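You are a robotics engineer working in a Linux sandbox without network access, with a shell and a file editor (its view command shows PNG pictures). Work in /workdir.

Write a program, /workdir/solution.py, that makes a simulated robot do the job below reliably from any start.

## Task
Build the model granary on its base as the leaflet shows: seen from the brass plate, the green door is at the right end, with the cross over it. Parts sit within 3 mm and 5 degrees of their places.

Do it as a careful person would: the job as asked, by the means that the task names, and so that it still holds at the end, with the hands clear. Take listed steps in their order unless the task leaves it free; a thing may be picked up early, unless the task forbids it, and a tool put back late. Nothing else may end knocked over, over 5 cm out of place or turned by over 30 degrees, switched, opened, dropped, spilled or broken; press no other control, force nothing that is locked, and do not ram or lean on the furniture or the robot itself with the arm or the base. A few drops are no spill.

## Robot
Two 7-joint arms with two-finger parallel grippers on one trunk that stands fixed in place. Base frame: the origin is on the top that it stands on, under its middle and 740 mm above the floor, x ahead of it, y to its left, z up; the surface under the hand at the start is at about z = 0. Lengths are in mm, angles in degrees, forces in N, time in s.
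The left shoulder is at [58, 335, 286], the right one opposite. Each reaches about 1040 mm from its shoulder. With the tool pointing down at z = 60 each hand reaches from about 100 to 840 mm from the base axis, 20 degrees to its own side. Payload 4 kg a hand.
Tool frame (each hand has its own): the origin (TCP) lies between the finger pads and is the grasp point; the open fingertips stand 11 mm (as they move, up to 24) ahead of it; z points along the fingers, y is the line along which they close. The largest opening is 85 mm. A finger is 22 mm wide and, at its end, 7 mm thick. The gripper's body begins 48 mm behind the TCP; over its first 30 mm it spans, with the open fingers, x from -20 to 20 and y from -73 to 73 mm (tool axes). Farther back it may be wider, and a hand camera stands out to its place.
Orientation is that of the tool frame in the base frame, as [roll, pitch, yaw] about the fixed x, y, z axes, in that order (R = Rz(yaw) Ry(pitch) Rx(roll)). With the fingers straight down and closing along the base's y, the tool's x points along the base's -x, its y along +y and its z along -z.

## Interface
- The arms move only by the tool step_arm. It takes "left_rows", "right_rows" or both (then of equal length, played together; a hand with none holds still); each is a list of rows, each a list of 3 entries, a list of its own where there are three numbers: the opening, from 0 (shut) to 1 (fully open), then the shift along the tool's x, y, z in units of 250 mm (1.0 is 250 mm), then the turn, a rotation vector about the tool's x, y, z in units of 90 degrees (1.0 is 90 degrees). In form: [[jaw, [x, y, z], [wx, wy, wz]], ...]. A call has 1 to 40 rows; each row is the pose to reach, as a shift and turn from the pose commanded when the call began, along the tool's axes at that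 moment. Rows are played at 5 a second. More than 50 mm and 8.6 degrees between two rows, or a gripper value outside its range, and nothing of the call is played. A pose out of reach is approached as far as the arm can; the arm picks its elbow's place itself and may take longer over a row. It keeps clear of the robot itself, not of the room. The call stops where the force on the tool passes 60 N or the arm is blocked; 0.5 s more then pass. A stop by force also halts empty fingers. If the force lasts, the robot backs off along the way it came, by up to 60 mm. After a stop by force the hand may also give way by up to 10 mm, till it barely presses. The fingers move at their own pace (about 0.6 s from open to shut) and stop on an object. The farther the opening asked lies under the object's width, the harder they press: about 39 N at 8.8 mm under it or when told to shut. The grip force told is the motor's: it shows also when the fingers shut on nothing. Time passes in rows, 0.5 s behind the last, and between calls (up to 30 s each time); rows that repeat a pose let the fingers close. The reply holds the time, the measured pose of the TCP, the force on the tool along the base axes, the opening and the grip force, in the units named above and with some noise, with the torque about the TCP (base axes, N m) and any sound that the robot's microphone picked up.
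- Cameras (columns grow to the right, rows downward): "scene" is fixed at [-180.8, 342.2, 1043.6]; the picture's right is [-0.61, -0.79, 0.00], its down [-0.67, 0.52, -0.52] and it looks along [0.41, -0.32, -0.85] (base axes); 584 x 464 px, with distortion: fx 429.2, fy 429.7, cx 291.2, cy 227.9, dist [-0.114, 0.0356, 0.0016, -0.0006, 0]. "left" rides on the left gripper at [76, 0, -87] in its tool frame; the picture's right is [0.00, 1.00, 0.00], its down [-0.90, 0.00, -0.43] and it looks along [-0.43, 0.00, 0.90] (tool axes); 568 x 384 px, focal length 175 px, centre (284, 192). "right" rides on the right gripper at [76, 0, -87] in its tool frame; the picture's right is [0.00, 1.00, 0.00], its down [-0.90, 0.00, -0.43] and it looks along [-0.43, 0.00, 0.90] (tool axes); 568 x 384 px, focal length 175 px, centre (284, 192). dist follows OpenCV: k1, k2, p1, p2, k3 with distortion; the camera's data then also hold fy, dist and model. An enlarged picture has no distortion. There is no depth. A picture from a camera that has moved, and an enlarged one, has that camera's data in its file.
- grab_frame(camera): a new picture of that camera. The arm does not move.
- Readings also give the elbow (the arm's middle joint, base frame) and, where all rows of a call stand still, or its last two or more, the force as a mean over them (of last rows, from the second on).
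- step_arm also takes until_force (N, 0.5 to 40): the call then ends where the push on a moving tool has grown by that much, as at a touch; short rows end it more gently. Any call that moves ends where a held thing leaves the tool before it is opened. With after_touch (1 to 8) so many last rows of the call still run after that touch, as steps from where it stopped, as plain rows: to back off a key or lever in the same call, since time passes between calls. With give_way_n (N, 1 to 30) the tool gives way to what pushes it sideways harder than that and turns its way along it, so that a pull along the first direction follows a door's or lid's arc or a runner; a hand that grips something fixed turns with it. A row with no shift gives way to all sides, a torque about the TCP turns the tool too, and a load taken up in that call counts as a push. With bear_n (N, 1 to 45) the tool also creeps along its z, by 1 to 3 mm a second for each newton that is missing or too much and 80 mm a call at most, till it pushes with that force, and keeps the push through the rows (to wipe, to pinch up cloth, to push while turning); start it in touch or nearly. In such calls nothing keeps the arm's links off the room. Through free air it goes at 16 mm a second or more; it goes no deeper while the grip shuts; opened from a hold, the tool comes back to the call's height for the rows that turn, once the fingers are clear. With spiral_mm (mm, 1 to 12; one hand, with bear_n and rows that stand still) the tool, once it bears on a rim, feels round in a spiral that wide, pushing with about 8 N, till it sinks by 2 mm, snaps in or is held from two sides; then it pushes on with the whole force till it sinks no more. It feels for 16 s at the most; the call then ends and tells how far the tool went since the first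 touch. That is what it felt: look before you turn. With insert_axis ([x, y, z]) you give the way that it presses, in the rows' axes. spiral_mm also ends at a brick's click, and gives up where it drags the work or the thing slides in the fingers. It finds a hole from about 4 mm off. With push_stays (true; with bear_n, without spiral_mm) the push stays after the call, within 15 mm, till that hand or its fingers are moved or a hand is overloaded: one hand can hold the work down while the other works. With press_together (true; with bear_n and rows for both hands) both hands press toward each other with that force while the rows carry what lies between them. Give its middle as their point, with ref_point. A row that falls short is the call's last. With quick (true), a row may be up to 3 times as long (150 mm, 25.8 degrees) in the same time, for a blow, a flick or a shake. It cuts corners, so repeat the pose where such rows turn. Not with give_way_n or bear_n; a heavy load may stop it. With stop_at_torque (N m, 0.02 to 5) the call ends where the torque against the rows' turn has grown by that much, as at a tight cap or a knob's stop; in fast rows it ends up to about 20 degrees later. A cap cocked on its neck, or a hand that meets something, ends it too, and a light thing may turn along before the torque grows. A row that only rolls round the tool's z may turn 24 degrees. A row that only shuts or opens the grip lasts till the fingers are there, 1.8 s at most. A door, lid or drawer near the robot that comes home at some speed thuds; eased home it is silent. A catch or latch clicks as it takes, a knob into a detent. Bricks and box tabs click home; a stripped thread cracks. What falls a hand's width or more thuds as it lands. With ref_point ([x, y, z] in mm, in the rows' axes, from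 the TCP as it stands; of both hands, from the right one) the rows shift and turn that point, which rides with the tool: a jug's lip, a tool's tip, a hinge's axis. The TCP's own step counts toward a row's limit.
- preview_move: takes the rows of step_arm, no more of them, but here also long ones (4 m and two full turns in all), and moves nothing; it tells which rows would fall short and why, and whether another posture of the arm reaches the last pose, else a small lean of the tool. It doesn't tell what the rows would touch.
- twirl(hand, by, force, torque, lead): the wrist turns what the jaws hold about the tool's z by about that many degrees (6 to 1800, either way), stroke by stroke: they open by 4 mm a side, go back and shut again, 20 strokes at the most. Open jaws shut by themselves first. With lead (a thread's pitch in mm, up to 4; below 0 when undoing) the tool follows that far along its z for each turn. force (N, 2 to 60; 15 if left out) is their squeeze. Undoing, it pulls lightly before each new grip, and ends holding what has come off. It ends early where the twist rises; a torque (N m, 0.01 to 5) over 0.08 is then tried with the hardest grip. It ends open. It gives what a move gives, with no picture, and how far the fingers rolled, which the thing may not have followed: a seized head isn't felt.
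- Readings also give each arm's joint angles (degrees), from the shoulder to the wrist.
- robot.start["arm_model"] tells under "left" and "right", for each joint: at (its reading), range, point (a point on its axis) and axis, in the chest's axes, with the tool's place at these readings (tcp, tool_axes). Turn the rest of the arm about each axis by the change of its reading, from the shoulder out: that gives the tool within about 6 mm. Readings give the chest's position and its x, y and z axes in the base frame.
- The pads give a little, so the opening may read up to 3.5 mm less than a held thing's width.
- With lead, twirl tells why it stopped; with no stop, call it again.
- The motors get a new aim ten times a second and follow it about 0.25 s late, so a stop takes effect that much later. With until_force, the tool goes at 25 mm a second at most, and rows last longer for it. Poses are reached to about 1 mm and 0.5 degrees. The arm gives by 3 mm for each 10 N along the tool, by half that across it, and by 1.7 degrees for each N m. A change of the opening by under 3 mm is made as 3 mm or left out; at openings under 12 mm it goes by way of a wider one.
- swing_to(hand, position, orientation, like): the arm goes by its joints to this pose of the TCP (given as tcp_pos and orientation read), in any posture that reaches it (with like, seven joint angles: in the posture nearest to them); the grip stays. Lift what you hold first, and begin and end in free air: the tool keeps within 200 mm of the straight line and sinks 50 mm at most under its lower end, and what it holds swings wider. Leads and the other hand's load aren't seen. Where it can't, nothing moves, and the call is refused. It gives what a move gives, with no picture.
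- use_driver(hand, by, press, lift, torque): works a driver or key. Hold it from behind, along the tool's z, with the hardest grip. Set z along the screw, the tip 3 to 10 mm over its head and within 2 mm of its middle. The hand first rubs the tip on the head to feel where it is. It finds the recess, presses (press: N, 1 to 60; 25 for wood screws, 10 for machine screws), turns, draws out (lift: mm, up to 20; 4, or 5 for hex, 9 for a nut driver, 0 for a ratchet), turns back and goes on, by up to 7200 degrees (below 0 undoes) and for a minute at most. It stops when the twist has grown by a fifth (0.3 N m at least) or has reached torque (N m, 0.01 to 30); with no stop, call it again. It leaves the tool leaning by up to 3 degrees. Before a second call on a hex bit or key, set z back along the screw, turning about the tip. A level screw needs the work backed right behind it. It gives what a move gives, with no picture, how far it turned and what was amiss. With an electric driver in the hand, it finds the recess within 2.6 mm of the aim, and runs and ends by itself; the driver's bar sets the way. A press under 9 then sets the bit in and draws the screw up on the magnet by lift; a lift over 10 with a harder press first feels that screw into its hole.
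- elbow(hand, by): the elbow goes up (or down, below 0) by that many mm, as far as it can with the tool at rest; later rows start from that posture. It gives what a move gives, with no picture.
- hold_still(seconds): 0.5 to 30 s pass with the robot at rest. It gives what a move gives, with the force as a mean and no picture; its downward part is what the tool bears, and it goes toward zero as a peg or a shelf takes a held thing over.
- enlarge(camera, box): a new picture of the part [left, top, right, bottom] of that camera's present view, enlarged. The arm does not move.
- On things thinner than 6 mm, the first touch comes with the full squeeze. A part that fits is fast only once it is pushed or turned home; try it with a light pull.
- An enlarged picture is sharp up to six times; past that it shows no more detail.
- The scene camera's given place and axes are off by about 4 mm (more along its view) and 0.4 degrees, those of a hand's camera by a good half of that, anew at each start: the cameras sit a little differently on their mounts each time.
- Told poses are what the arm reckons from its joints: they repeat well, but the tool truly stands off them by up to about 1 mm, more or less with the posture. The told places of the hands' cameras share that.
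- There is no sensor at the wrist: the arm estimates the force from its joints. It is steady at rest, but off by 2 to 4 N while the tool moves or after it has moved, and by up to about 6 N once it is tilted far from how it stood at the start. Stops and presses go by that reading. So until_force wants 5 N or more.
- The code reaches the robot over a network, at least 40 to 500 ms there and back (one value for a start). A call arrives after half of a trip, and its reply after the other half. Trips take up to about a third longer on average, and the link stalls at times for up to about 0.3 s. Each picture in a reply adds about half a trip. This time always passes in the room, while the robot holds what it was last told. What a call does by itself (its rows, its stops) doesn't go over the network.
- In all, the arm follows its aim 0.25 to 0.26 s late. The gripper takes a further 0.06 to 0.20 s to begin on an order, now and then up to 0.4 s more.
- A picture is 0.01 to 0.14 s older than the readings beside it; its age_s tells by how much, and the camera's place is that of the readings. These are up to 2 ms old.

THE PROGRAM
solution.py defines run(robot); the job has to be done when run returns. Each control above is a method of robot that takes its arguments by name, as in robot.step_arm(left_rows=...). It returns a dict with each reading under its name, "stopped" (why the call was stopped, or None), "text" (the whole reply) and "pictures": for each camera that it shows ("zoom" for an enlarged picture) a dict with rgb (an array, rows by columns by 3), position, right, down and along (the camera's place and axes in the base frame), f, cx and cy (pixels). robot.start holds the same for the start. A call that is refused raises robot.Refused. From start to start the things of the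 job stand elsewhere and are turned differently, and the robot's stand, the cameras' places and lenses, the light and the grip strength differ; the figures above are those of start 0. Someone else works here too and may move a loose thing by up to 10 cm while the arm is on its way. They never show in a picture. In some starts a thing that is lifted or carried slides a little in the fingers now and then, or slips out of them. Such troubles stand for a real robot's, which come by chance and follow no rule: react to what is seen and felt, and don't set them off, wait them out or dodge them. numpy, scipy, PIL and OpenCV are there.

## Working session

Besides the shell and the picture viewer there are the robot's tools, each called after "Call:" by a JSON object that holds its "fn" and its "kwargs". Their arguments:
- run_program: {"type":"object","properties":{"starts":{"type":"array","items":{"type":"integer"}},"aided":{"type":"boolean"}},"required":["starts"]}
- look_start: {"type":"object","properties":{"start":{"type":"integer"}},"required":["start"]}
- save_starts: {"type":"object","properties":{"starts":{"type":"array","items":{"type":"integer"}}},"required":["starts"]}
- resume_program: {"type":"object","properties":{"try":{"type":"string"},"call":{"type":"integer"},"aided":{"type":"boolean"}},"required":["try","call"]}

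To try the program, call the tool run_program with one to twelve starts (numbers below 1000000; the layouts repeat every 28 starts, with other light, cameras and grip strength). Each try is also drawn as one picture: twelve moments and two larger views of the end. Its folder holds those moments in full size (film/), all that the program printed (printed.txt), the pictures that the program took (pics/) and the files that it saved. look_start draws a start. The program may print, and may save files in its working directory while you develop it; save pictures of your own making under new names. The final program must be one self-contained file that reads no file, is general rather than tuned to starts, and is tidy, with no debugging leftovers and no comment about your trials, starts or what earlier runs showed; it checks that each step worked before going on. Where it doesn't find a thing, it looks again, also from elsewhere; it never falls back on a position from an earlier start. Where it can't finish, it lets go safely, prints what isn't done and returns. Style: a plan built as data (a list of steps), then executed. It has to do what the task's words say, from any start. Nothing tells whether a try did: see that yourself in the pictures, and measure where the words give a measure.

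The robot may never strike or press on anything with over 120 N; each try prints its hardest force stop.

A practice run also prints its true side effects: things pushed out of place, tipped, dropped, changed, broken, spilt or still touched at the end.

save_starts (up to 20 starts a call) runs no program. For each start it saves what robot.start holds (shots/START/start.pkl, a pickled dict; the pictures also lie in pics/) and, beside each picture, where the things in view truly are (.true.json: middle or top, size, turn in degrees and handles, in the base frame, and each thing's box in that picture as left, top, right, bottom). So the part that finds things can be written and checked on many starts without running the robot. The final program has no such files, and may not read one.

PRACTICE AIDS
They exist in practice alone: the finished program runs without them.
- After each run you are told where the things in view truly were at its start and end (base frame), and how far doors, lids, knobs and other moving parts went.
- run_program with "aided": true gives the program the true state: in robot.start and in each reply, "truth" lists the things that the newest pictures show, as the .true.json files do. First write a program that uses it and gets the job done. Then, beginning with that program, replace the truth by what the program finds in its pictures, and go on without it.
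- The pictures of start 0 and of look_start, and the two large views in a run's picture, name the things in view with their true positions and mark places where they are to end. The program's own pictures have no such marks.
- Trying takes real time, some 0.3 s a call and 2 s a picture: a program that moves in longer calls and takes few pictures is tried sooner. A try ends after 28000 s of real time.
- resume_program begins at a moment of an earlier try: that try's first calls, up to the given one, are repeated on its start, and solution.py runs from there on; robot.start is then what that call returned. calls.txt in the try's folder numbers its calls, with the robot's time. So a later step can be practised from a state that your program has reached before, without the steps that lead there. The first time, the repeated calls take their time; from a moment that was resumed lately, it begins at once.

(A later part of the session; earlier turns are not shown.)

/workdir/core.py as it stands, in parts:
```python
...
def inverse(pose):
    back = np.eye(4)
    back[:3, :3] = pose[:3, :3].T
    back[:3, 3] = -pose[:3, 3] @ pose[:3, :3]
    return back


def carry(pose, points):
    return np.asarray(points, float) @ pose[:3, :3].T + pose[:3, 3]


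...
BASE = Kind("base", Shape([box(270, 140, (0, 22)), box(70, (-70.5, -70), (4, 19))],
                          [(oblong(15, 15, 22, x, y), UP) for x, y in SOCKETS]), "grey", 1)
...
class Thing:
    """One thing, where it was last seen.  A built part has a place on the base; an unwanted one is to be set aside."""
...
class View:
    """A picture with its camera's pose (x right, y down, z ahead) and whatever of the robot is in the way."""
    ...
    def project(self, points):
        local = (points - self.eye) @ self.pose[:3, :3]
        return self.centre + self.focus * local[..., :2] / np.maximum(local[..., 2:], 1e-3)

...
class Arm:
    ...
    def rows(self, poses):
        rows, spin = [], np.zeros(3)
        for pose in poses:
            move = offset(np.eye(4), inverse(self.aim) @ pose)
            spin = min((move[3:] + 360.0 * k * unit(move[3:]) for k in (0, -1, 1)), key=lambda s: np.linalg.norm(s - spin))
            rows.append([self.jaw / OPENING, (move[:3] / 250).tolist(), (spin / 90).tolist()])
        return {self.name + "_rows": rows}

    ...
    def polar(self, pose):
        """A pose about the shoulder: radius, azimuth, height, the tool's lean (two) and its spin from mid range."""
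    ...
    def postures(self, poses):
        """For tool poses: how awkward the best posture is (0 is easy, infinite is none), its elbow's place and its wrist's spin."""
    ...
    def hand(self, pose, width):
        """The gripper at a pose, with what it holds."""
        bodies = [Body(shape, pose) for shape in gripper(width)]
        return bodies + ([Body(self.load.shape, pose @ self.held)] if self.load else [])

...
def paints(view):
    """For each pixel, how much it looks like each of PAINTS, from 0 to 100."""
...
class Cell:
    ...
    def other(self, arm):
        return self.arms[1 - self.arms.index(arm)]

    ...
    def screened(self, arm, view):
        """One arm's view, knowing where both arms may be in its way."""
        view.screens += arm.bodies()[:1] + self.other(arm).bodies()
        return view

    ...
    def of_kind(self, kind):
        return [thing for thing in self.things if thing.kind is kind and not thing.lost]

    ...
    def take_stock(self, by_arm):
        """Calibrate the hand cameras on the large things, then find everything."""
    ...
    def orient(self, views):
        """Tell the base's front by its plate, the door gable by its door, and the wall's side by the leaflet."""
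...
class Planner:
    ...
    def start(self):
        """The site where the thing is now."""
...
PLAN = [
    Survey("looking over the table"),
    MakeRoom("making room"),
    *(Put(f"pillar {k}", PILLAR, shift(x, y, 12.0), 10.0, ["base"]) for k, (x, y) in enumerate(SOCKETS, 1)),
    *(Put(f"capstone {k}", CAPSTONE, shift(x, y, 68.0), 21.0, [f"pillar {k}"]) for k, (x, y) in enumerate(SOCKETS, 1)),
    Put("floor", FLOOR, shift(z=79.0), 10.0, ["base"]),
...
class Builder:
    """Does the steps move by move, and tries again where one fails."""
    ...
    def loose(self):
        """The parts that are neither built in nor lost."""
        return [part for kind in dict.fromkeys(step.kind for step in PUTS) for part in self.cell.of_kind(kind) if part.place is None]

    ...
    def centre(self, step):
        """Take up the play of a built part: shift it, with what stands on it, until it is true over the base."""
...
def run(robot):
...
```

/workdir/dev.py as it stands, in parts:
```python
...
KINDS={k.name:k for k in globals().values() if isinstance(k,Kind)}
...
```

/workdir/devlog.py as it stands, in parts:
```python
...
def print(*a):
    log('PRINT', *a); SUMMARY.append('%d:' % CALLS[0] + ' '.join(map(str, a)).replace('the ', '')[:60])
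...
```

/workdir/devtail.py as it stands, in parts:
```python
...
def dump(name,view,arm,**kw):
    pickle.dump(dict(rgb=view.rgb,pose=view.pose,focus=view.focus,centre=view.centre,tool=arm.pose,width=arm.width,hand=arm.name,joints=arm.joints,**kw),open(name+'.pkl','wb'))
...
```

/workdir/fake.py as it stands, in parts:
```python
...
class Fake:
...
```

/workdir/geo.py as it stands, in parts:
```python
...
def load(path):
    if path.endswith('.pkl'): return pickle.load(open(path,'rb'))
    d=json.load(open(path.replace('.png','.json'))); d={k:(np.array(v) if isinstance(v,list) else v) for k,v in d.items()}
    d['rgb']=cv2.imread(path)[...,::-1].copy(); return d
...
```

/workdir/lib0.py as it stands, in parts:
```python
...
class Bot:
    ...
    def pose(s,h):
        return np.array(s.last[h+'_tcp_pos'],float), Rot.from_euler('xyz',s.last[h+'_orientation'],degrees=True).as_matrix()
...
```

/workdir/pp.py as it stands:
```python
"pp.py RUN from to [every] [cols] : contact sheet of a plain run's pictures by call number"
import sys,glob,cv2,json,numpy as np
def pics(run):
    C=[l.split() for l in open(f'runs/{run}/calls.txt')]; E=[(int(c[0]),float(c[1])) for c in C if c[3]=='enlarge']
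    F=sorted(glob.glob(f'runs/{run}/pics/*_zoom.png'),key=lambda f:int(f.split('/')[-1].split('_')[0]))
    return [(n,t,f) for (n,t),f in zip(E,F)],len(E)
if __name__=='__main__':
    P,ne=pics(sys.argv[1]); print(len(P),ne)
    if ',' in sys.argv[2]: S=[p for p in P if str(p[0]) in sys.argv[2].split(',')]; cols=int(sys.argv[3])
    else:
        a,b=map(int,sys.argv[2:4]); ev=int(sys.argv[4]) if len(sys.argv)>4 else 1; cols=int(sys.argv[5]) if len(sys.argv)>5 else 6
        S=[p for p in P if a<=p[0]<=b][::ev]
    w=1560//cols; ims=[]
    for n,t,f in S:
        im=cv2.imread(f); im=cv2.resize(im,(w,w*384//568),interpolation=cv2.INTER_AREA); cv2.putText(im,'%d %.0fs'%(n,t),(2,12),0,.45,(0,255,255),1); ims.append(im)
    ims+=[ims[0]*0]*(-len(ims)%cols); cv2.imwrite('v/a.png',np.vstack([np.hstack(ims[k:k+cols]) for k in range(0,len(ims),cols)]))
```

View /workdir/v/a.png

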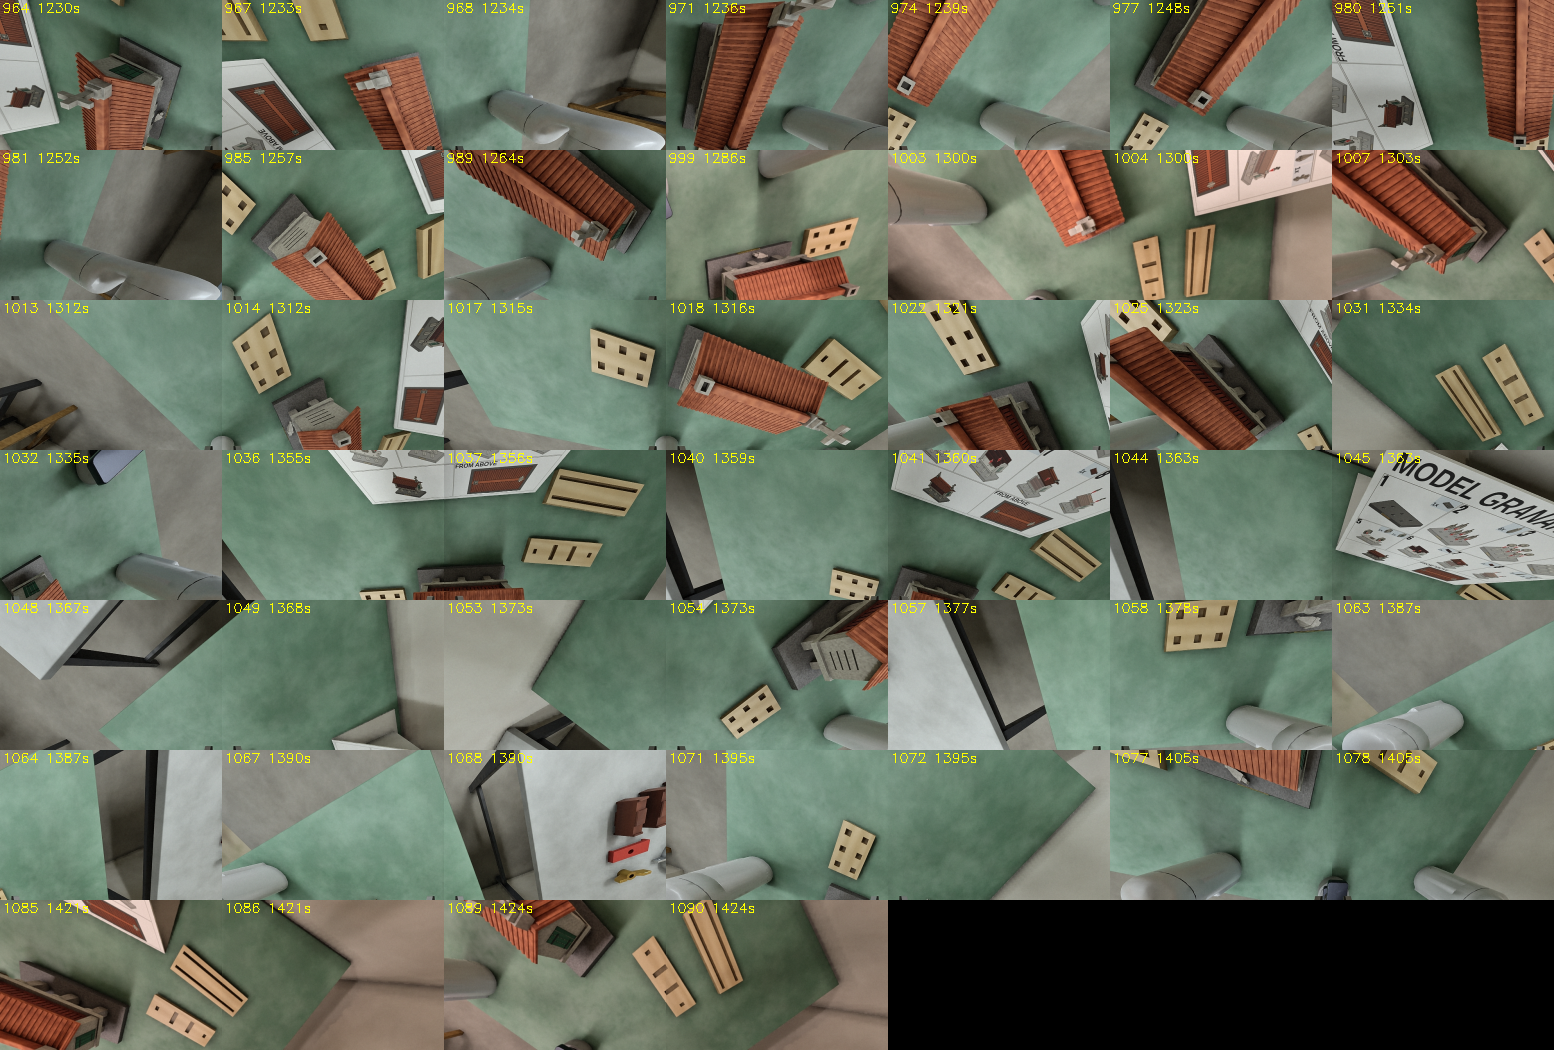

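```bash
cd /workdir && python3 - <<'EOF'
from pp import *
P,_=pics('054_start114'); print([p[0] for p in P if p[0]>1200])
EOF
python3 pp.py 054_start114 1400 1450 1 5
```

```text
[1202, 1212, 1215, 1221, 1225, 1235, 1238, 1244, 1245, 1246, 1251, 1252, 1253, 1264, 1267, 1273, 1274, 1275, 1278, 1279, 1280, 1305, 1306, 1310, 1314, 1315, 1319, 1322, 1326, 1330, 1333, 1337, 1343, 1346, 1347, 1351, 1352, 1355, 1360, 1363, 1364, 1368, 1372, 1373, 1378, 1379, 1383, 1384, 1387, 1391, 1396, 1399, 1400, 1403, 1407, 1408, 1413, 1414, 1418, 1419, 1422, 1426, 1431, 1434, 1435, 1438, 1442, 1443, 1448, 1449, 1453, 1454, 1457, 1461, 1466, 1469, 1470, 1473, 1477, 1478, 1483, 1484, 1488, 1489, 1492, 1496, 1501, 1504, 1505, 1508, 1512, 1513, 1518, 1519, 1523, 1524, 1527, 1531, 1536, 1539, 1540, 1543, 1547, 1548, 1553, 1554, 1558, 1559, 1562, 1566]
428 428
```

View /workdir/v/a.png

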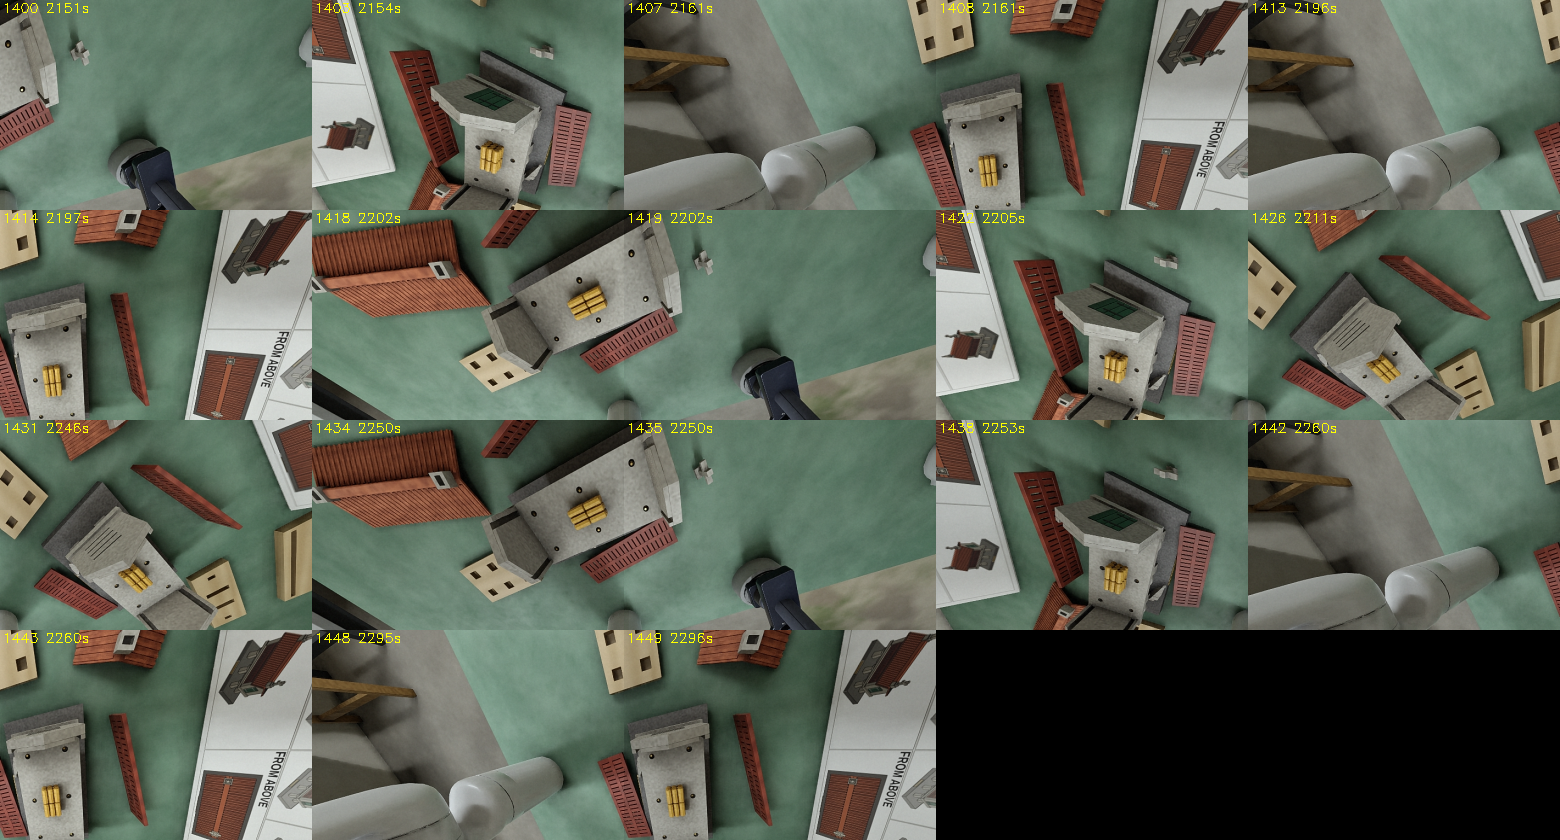

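```bash
cd /workdir && python3 - <<'EOF'
from pp import *
P,_=pics('054_start118'); print([p[0] for p in P if 700<p[0]<1130])
EOF
python3 pp.py 054_start118 770 990 1 8
```

```text
[701, 706, 709, 718, 723, 726, 727, 731, 735, 738, 748, 751, 761, 766, 769, 770, 777, 780, 791, 794, 800, 804, 807, 808, 813, 816, 825, 828, 835, 838, 841, 842, 847, 850, 855, 858, 864, 865, 866, 872, 875, 876, 877, 878, 883, 884, 885, 889, 892, 898, 901, 915, 916, 920, 921, 925, 929, 930, 934, 937, 943, 944, 945, 949, 952, 953, 954, 955, 958, 961, 962, 963, 964, 967, 970, 975, 983, 984, 989, 990, 994, 995, 1011, 1012, 1013, 1032, 1035, 1041, 1046, 1056, 1059, 1068, 1069, 1072, 1073, 1076, 1079, 1088, 1093, 1100, 1108, 1120, 1124]
342 342
```

View /workdir/v/a.png

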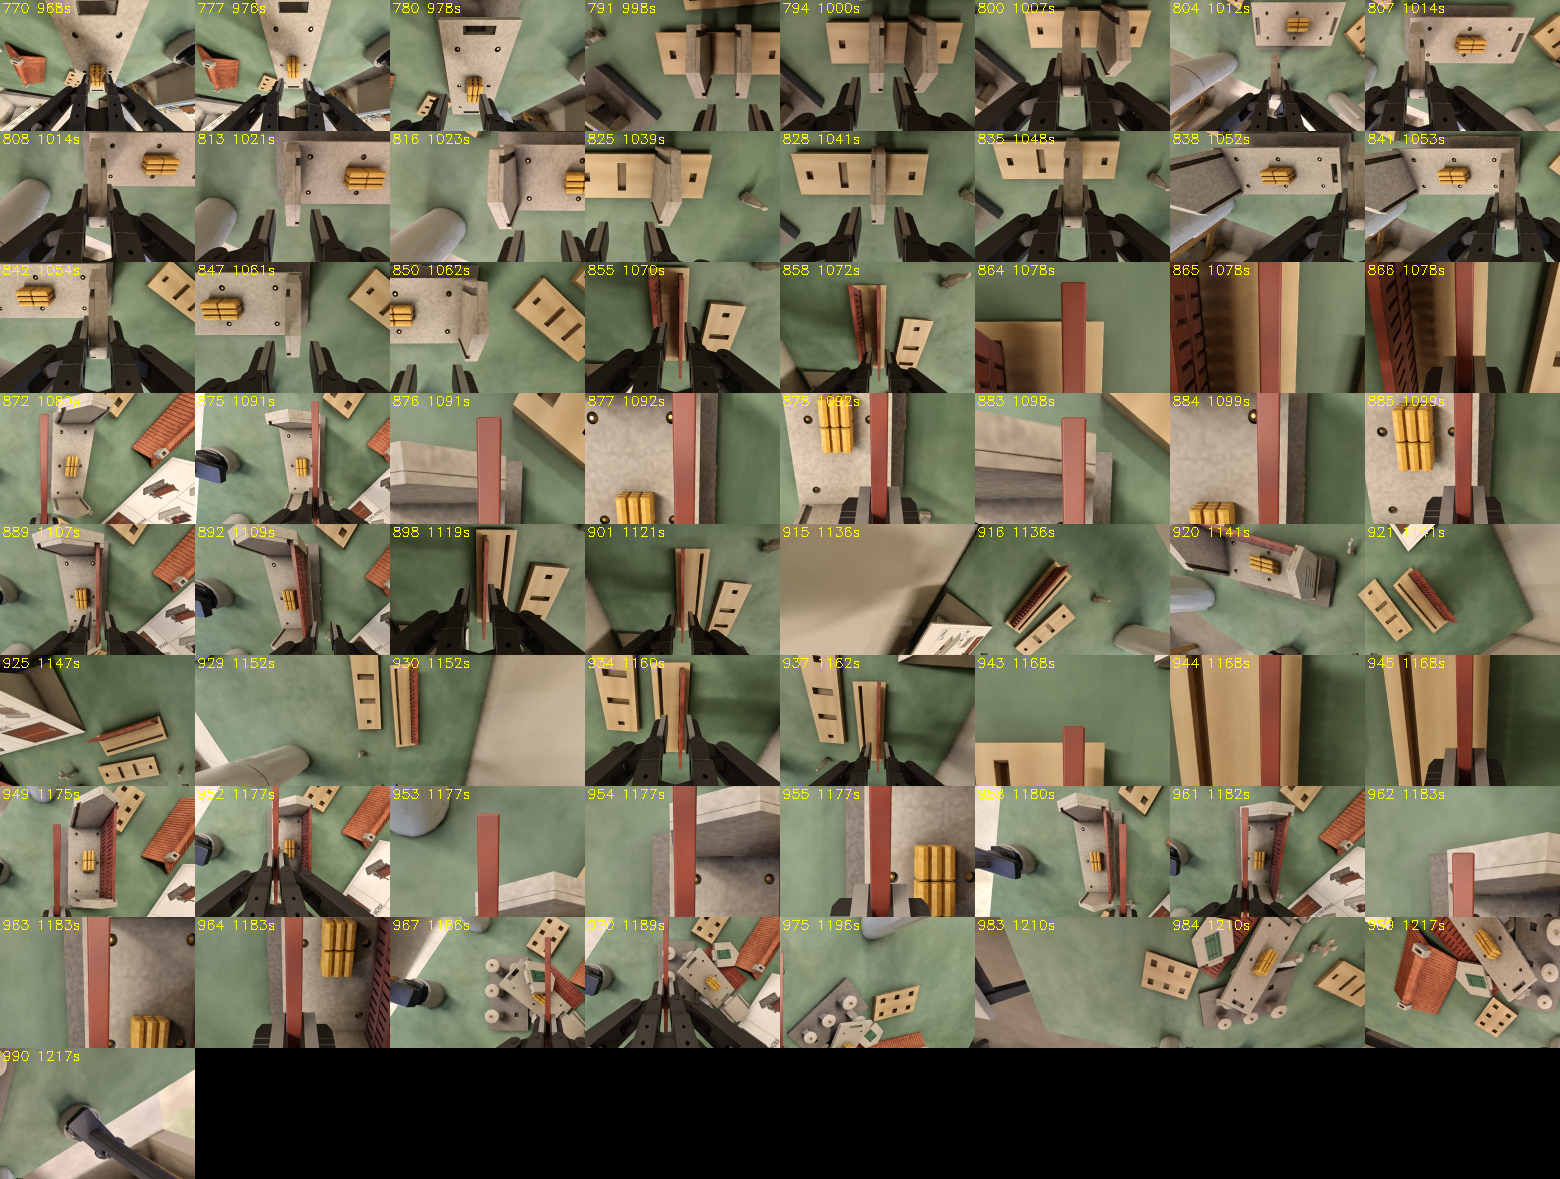

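```bash
cd /workdir && cat runs/054_start118/pics/014_zoom.json; echo; cat dev.py; cat fake.py | head -40; sed -n 938,972p runs/054_start118/calls.txt | tr '\n' ';'; python3 pp.py 054_start118 864,865,866,943,944,945,953,954,955,962,963,964,949,952,958,961,967,970 6
```

```text
{"position": [349.5, 82.7, 422.7], "right": [0.8164, -0.5775, 0.0016], "down": [-0.5229, -0.7379, 0.4267], "along": [-0.2452, -0.3492, -0.9044], "f": 350.7, "cx": 568.0, "cy": 344.0, "age_s": 0.041}
from core import *
import pickle, glob, os
from scipy.optimize import least_squares
np.set_printoptions(precision=2,suppress=True,linewidth=160)
def loadview(f,mount=np.eye(4)):
    d=pickle.load(open(f,'rb')); P=d['pose']
    v=View(dict(rgb=d['rgb'],right=P[:3,0],down=P[:3,1],along=P[:3,2],position=P[:3,3],f=d['focus'],cx=d['centre'][0]+.5,cy=d['centre'][1]+.5),mount,[Body(s,d['tool']) for s in gripper(d['width'])])
    v.told=P; v.tool=d['tool']; v.name=f.split('/')[-1][:-4]; v.d=d; return v
def draw(v,bodies,sc=1,others=(),col=(255,0,255),gain=1.0):
    im=cv2.resize(v.rgb,None,fx=sc,fy=sc,interpolation=cv2.INTER_CUBIC) if sc!=1 else v.rgb.copy()
    if gain!=1: im=np.clip(im*float(gain),0,255).astype(np.uint8)
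    for b in bodies:
        P,_=edge_points(b,v,[o for o in bodies if o is not b]+list(others),5.0/sc)
        for u in v.project(P): cv2.circle(im,tuple(np.round(((u+.5)*sc-.5)*8).astype(int)),5,col,-1,cv2.LINE_AA,3)
    cv2.putText(im,getattr(v,'name',''),(3,14),0,.5,(255,255,0),1)
    return im
def sheet(ims,n,out='v/a.png',sc=1):
    ims=list(ims)
    while len(ims)%n: ims.append(ims[0]*0)
    im=np.vstack([np.hstack(ims[i:i+n]) for i in range(0,len(ims),n)])
    if sc!=1: im=cv2.resize(im,None,fx=sc,fy=sc,interpolation=cv2.INTER_AREA)
    cv2.imwrite(out,im[...,::-1])
def vray(v,u,w): return unit(v.pose[:3,:3]@np.array([(u-v.centre[0])/v.focus,(w-v.centre[1])/v.focus,1]))
def vonz(v,u,w,z): d=vray(v,u,w); return v.eye+d*(z-v.eye[2])/d[2]
def vtri(*obs):
    A=np.zeros((3,3)); b=np.zeros(3)
    for v,u,w in obs:
        d=vray(v,u,w); M=np.eye(3)-np.outer(d,d); A+=M; b+=M@v.eye
    return np.linalg.solve(A,b)
def ba(fn,par,pose,views,slack=(1,1,0,0,0,1),mount=None,fixed=(),reaches=(10,6,4,3),pervis=0.4,others=()):
    """fit shape parameters, pose, (mount) and a small offset per camera pose"""
    par=dict(par); keys=[k for k in par if k not in fixed]; ax=freedom(slack,pose)
    groups=sorted({tuple(v.tool[:3,3].round(0)) for v in views}); gi=[groups.index(tuple(v.tool[:3,3].round(0))) for v in views]
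    base=[v.told if mount is not None else v.pose.copy() for v in views]
    x0=np.concatenate([[par[k] for k in keys],np.zeros(ax.shape[1]),np.zeros(6),np.zeros(3*len(groups))]); x=x0.copy()
    n1=len(keys); n2=n1+ax.shape[1]; cache={}
    def state(x):
        key=tuple(x[:n1])
        if key not in cache: cache[key]=fn(**{**par,**dict(zip(keys,x[:n1]))})
        M=nudge(np.eye(4),x[n2:n2+6]) if mount is not None else np.eye(4)
        for v,b,g in zip(views,base,gi):
            v.pose=shift(*x[n2+6+3*g:n2+9+3*g])@b@M; v.eye=v.pose[:3,3]
        return Body(cache[key],nudge(pose,ax@x[n1:n2])),M
    for reach in reaches:
        body,_=state(x); meas=[]
        for v in views:
            t=trace(body,v,list(others),reach,9.0)
            if t is None: meas.append(None); continue
            o,m=nearest_edges(t); k=m>.3
            meas.append((t.pixels[k]+t.normals[k]*o[k,None],t.points[k],np.sqrt(m[k]),t.normals[k]))
        def res(x):
            body,_=state(x); E=carry(body.pose,body.shape.edges[:,:2]); out=[]
            for v,m in zip(views,meas):
                if m is None or not len(m[0]): continue
                px,P,w,nr=m; d=E[:,1]-E[:,0]; Q=v.project(E); dq=unit(Q[:,1]-Q[:,0])
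                t=np.clip(((P[:,None]-E[:,0])*d).sum(2)/(d*d).sum(1),0,1)
                dist=np.linalg.norm(P[:,None]-E[:,0]-t[...,None]*d,axis=2)+5*np.abs(nr@dq.T)
                e=dist.argmin(1); n=dq[e]@np.array([[0,1],[-1,0.]]); n*=np.sign((n*nr).sum(1))[:,None]
                out.append(((px-Q[e,0])*n).sum(1)*w)
            out+= [(x[:n1]-x0[:n1])/10,x[n2:n2+6]/[3,3,3,.3,.3,.3],x[n2+6:]/pervis*3]
            return np.concatenate(out)
        for it in range(4):
            r=res(x); J=np.stack([(res(x+1e-2*e)-r)/1e-2 for e in np.eye(len(x))],1); J[np.abs(J)>60]=0
            w=1/(1+(r/(reach/4))**2); npri=len(x)-ax.shape[1]; w[-npri:]=1
            x=x-np.linalg.solve((J.T*w)@J+1e-3*np.eye(len(x)),(J.T*w)@r)
    body,M=state(x); par.update(zip(keys,x[:n1]))
    print({k:round(float(v),2) for k,v in par.items()}); print('pose',body.pose[:3,3],offset(np.eye(4),body.pose)[3:],'medres',np.median(np.abs(r)).round(2),'view offs rms',x[n2+6:].std().round(2))
    if mount is not None: print('mount',x[n2:n2+6], 'offs',x[n2+6:])
    return par,body,M
def toview(d,mount=np.eye(4)):
    P=d['pose']; v=View(dict(rgb=d['rgb'],right=P[:3,0],down=P[:3,1],along=P[:3,2],position=P[:3,3],f=d['focus'],cx=d['centre'][0]+.5,cy=d['centre'][1]+.5),mount,[Body(s,d['tool']) for s in gripper(d['width'])])
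    v.tool=d['tool']; v.d=d; v.hand=d['hand']; v.name=d['hand']; return v
def survey(s):
    D=pickle.load(open(sorted(glob.glob(f'runs/*_start{s}/survey.pkl'))[-1],'rb'))
    return [toview(d) for d in D if 'fingers' not in d],[toview(d) for d in D if 'fingers' in d]
def truth(s):
    import json
    return json.load(open(glob.glob(f'shots/{s%28}/pics/*scene.true.json')[0]))['things']
def survey2(s):
    "fake cell and the views of a saved first survey"
    import fake
    D=pickle.load(open(sorted(glob.glob(f'runs/*_start{s}/survey2.pkl'))[-1],'rb'))
    r=fake.Fake(s); r.start=D['start']; r.state=dict(r.start); c=Cell(r); r.cell=c
    W={a:[] for a in c.arms}
    for d in D['views']:
        v=toview(d)
        for a,(p,e,w) in zip(c.arms,d['arms']): a.pose,a.elbow,a.width=p,e,w
        arm=[a for a in c.arms if a.name==d['hand']][0]; W[arm].append(c.screened(arm,v))
    return r,c,W
KINDS={k.name:k for k in globals().values() if isinstance(k,Kind)}
def loadfound(s):
    r,c,W=survey2(s); T,M=pickle.load(open(f'/tmp/found{s}.pkl','rb'))
    c.things=[Thing(KINDS[n],p) for n,p in T]
    for a,m in zip(c.arms,M):
        a.mount=m; a.tint=table_tint(W[a])
        for v in W[a]: v.remount(m); v.tint=a.tint
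    return r,c,W
def mosaic(c,V,level=5,cell=1.25):
    g=Grid(c.corners.min(0),c.corners.max(0),cell); acc=0; w=0
    for v in V:
        ok=(~ndimage.binary_dilation(v.silhouette(v.screens),iterations=3)).astype(np.float32)
        wt=g.rectify(v,ok,level)*( (v.eye[2]/np.linalg.norm(np.dstack([g.points-v.eye[:2],np.full(g.points.shape[:2],v.eye[2])]),axis=2))**20)
        acc=acc+g.rectify(v,v.rgb.astype(np.float32),level)*wt[...,None]; w=w+wt
    im=np.clip(acc/(w[...,None]+1e-9),0,255).astype(np.uint8).copy()
    for th in c.things:
        p=((carry(th.pose,th.shape.corners)[:,:2]-g.low)/cell).astype(np.int32); cv2.polylines(im,[cv2.convexHull(p)],True,(255,0,255),1)
    return np.ascontiguousarray(im.transpose(1,0,2)[::-1,::-1])
def runview(run,n,screens=3):
    d=pickle.load(open(f'{run}/views/{n:04d}.pkl','rb')); d['rgb']=cv2.imdecode(d['jpg'],-1); v=toview(d,d['mount']); v.tint=d['tint']; v.name=f"{n} {d['hand']}"
    if d['load'] and screens>2: v.screens.append(Body(KINDS[d['load'][0]].shape,d['tool']@d['load'][1]))
    return v
def showfits(run,ids,cols=3,gain=1.3,prior=False,sc=1):
    F=pickle.load(open(f'{run}/fits.pkl','rb')); ims=[]
    for i in ids:
        f=F[i]
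        for n,k in zip(f['views'],f['screens']):
            v=runview(run,n,k); v.name=f"#{i} {v.name} {f['kind']} su {f['support']:.2f}"
            ims.append(draw(v,[Body(KINDS[f['kind']].shape,f['prior' if prior else 'pose'])],others=[Body(KINDS[a].shape,b) for a,b in f['others']],gain=gain))
    sheet(ims,min(cols,len(ims)),sc=sc)
from dev import *
class Fake:
    "kinematic stand-in for the robot"
    class Refused(Exception): pass
    def __init__(s,start):
        s.start=pickle.load(open(f'/workdir/shots/{start%28}/start.pkl','rb')); s.state=dict(s.start); s.t=0; s.cell=None
    def elbow(s,**k): return dict(s.state,stopped=None)
    def swing_to(s,**k): return dict(s.state,stopped=None)
    def preview_move(s,**k): return {}
    def step_arm(s,**k):
        for arm in s.cell.arms:
            rows=k.get(arm.name+'_rows')
            if rows:
                for a,b in zip([[0,[0]*3,[0]*3]]+rows,rows):
                    assert np.linalg.norm(np.subtract(a[1],b[1]))*250<50 and np.degrees((Rotation.from_rotvec(np.multiply(a[2],np.pi/2)).inv()*Rotation.from_rotvec(np.multiply(b[2],np.pi/2))).magnitude())<8.6,(a,b)
                j,p,w=rows[-1]; P=arm.aim@shift(*np.multiply(p,250))@turn(*np.multiply(w,90)); s.t+=.2*len(rows)+.7
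                n=arm.name; s.state[n+'_tcp_pos']=P[:3,3]; s.state[n+'_orientation']=Rotation.from_matrix(P[:3,:3]).as_euler('xyz',degrees=True)
                s.state[n+'_gripper_width']=max(j*85,getattr(arm,'block',0)); s.state[n+'_elbow']=arm.postures([P])[1][0]
                s.state[n+'_joint angles']=[0,0,0,0,0,0,-arm.side*arm.polar(P)[5]]
        return dict(s.state,stopped=None)
    def enlarge(s,camera,box):
        arm=[a for a in s.cell.arms if a.name==camera][0]; k=568/(box[2]-box[0])
        return {'pictures':{'zoom':dict(zip(("right","down","along","position"),(arm.pose@arm.lens)[:3].T),rgb=np.zeros((384,568,3),np.uint8),f=175.3*k,cx=(284-box[0])*k,cy=(192-box[1])*k)}}
def fakecell(s):
    r=Fake(s); c=Cell(r); r.cell=c; return r,c
938 1163.0 s step_arm;939 1165.0 s step_arm;940 1166.2 s step_arm;941 1167.2 s step_arm;942 1168.2 s step_arm;943 1168.3 s enlarge;944 1168.4 s enlarge;945 1168.5 s enlarge;946 1169.6 s preview_move;947 1172.8 s step_arm;948 1174.6 s step_arm;949 1174.7 s enlarge;950 1174.9 s preview_move;951 1176.6 s step_arm;952 1176.6 s enlarge;953 1176.8 s enlarge;954 1177.0 s enlarge;955 1177.1 s enlarge;956 1178.1 s preview_move;957 1180.3 s step_arm;958 1180.4 s enlarge;959 1180.5 s preview_move;960 1182.4 s step_arm;961 1182.5 s enlarge;962 1182.7 s enlarge;963 1182.8 s enlarge;964 1182.9 s enlarge;965 1184.0 s preview_move;966 1186.4 s step_arm;967 1186.5 s enlarge;968 1186.7 s preview_move;969 1188.8 s step_arm;970 1188.8 s enlarge;971 1189.3 s preview_move;972 1192.3 s step_arm;342 342
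```

View /workdir/v/a.png

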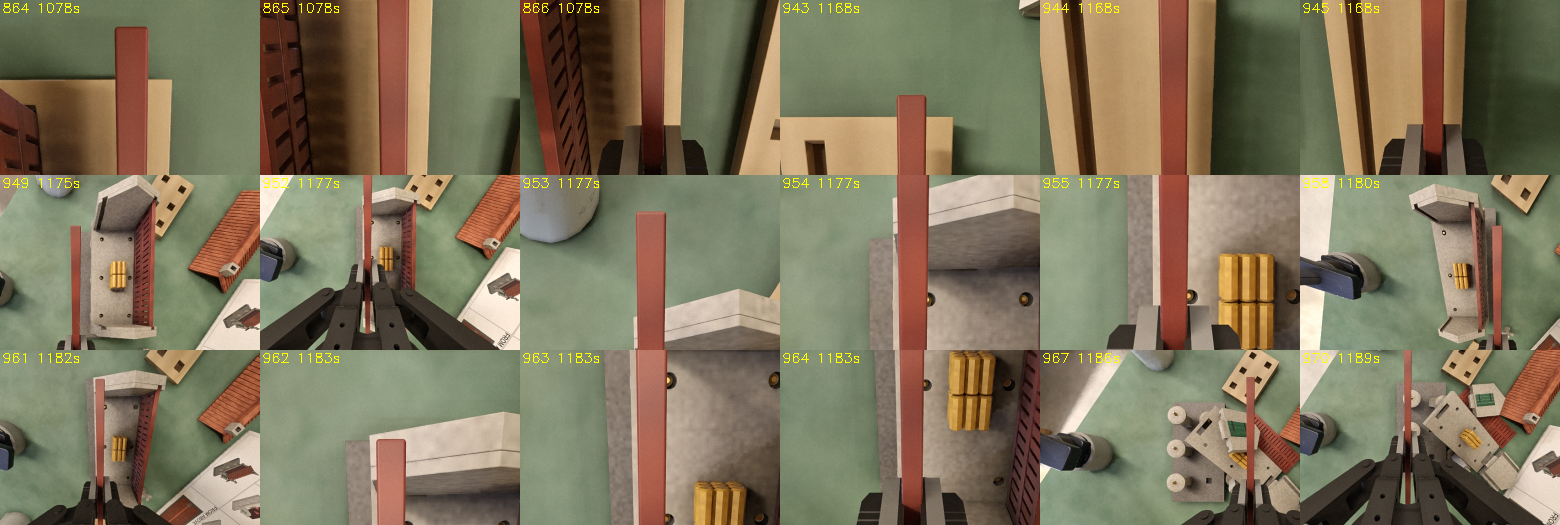

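Call:
{"fn": "save_starts", "kwargs": {"starts": [114,118]}}

```text
shots/114: start.pkl, pics/000_scene.true.json, pics/000_right.true.json, pics/000_left.true.json
shots/118: start.pkl, pics/000_scene.true.json, pics/000_right.true.json, pics/000_left.true.json
```

```bash
cd /workdir && export OMP_NUM_THREADS=1 && cat > pl.py <<'EOF'
"rebuild things from a plain run's pictures"
from dev import *
import json,fake
from pp import pics
class Plain:
    def __init__(s,run):
        s.run=run; n=int(run.split('start')[1]); s.P={p[0]:p[2] for p in pics(run)[0]}
        r=s.r=fake.Fake(0); r.start=pickle.load(open(f'shots/{n}/start.pkl','rb')); r.state=dict(r.start); s.b=Builder(r); c=s.c=r.cell=s.b.cell
        f=f'runs/{run}/stock.pkl'
        if not os.path.exists(f):
            W={a:[] for a in c.arms}
            for k in s.P:
                v=s.view(k)
                if abs(v.focus-350.7)>1: break
                W[v.arm].append(c.screened(v.arm,v))
            c.take_stock(W); c.orient(sum(W.values(),[]))
            pickle.dump(([(a.mount,a.tint) for a in c.arms],[(t.kind.name,t.pose,t.place,t.lost,t.carrier and c.things.index(t.carrier)) for t in c.things],c.bounds,[c.rests[a] for a in c.arms]),open(f,'wb'))
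        M,T,c.bounds,R=pickle.load(open(f,'rb')); c.rests=dict(zip(c.arms,R))
        for a,m in zip(c.arms,M): a.mount,a.tint=m
        c.things=[Thing(KINDS[t[0]],t[1]) for t in T]
        for t,x in zip(c.things,T): t.place,t.lost,t.carrier=x[2],x[3],x[4] and c.things[x[4]]
        s.b.built['base'],=c.of_kind(BASE)
    def view(s,k,hand=None,width=85):
        d=json.load(open(s.P[k][:-4]+'.json')); d['rgb']=cv2.imread(s.P[k])[...,::-1].copy(); told=View(d).told
        arm=s.c.arms[hand] if hand is not None else min(s.c.arms,key=lambda a: abs((a.polar(told@inverse(a.lens))[1]*a.side+75+10)%20-10)+np.abs(a.polar(told@inverse(a.lens))[0]-np.array([270,300,430,580,760])).min())
        arm.pose=arm.aim=told@inverse(arm.lens); arm.width=width; arm.elbow=arm.postures([arm.pose])[1][0]
        o=s.c.other(arm); o.pose=o.aim=s.c.rests[o]; o.elbow=o.postures([o.pose])[1][0]
        v=View(d,arm.mount,arm.hand(arm.pose,width)); v.tint=arm.tint; v.arm=arm; v.tool=arm.pose; v.name=str(k); return v
    def build(s,upto):
        b=s.b
        for k,st in enumerate(PLAN):
            if st.name==upto: b.done=k; return
            if isinstance(st,Put):
                t=next(t for t in b.loose() if t.kind is st.kind); t.place,t.carrier,t.pose=st.place,b.built['base'],b.built['base'].pose@st.place; b.built[st.name]=t
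EOF
cat > t108.py <<'EOF'
from pl import *
import core
p=Plain('054_start118'); c=p.c
for k in (858,864,875,901,937,943,949,952,953,958,961,962,967,970):
    v=p.view(k,1,6); print(k,v.tool[:3,3],'z',v.tool[:3,2],'x',v.tool[:3,0])
# row of the wall's end in the whole view
for k in (864,876,943,949,953,958,962,967):
    v=p.view(k,1,6); red=paints(v)[...,1]>60; col=int(v.project(carry(v.tool,[60,0,5.]))[0]); rows=np.flatnonzero(red[:,col]); print(k,'end row',192+(rows[0]-v.centre[1])*175.3/v.focus)
EOF
python3 t108.py
```

```text
858 [ 435.24 -281.13  117.54] z [ 0.  0. -1.] x [-0.16 -0.99 -0.  ]
864 [ 435.11 -281.17  105.71] z [ 0.  0. -1.] x [-0.16 -0.99 -0.  ]
875 [319.57 124.2  252.59] z [ 0.  0. -1.] x [-0.35  0.94  0.  ]
901 [ 476.3  -287.41  116.74] z [-0.01  0.   -1.  ] x [-0.15 -0.99 -0.  ]
937 [ 473.45 -283.89  124.63] z [-0.  0. -1.] x [0.15 0.99 0.  ]
943 [ 476.   -277.95  107.44] z [-0.  0. -1.] x [0.16 0.99 0.  ]
949 [249.61 -26.19 262.45] z [-0.14  0.37 -0.92] x [-0.33  0.86  0.4 ]
952 [249.59  94.05 247.24] z [-0.14  0.37 -0.92] x [-0.33  0.86  0.4 ]
953 [250.22  93.33 247.75] z [-0.14  0.37 -0.92] x [-0.33  0.86  0.4 ]
958 [369.17  96.51 307.18] z [-0.01  0.01 -1.  ] x [-0.36  0.93  0.01]
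961 [248.82  96.35 257.22] z [-0.01  0.01 -1.  ] x [-0.36  0.93  0.01]
962 [248.92  96.36 257.5 ] z [-0.01  0.01 -1.  ] x [-0.36  0.93  0.01]
967 [441.69  90.31 262.05] z [-0.16  0.42 -0.89] x [-0.32  0.83  0.45]
970 [250.86  90.84 246.92] z [-0.16  0.42 -0.9 ] x [-0.32  0.84  0.45]
864 end row 37.28690659405706
876 end row 37.285108173076935
943 end row 66.51524060962437
949 end row 67.68010204081632
953 end row 66.72962395378991
958 end row 66.73441447593034
962 end row 66.71966191104183
967 end row 41.65483304042178
```

```bash
cd /workdir && python3 pp.py 054_start118 916,921,925,934,937,952,958,961,970 3
```

```text
342 342
```

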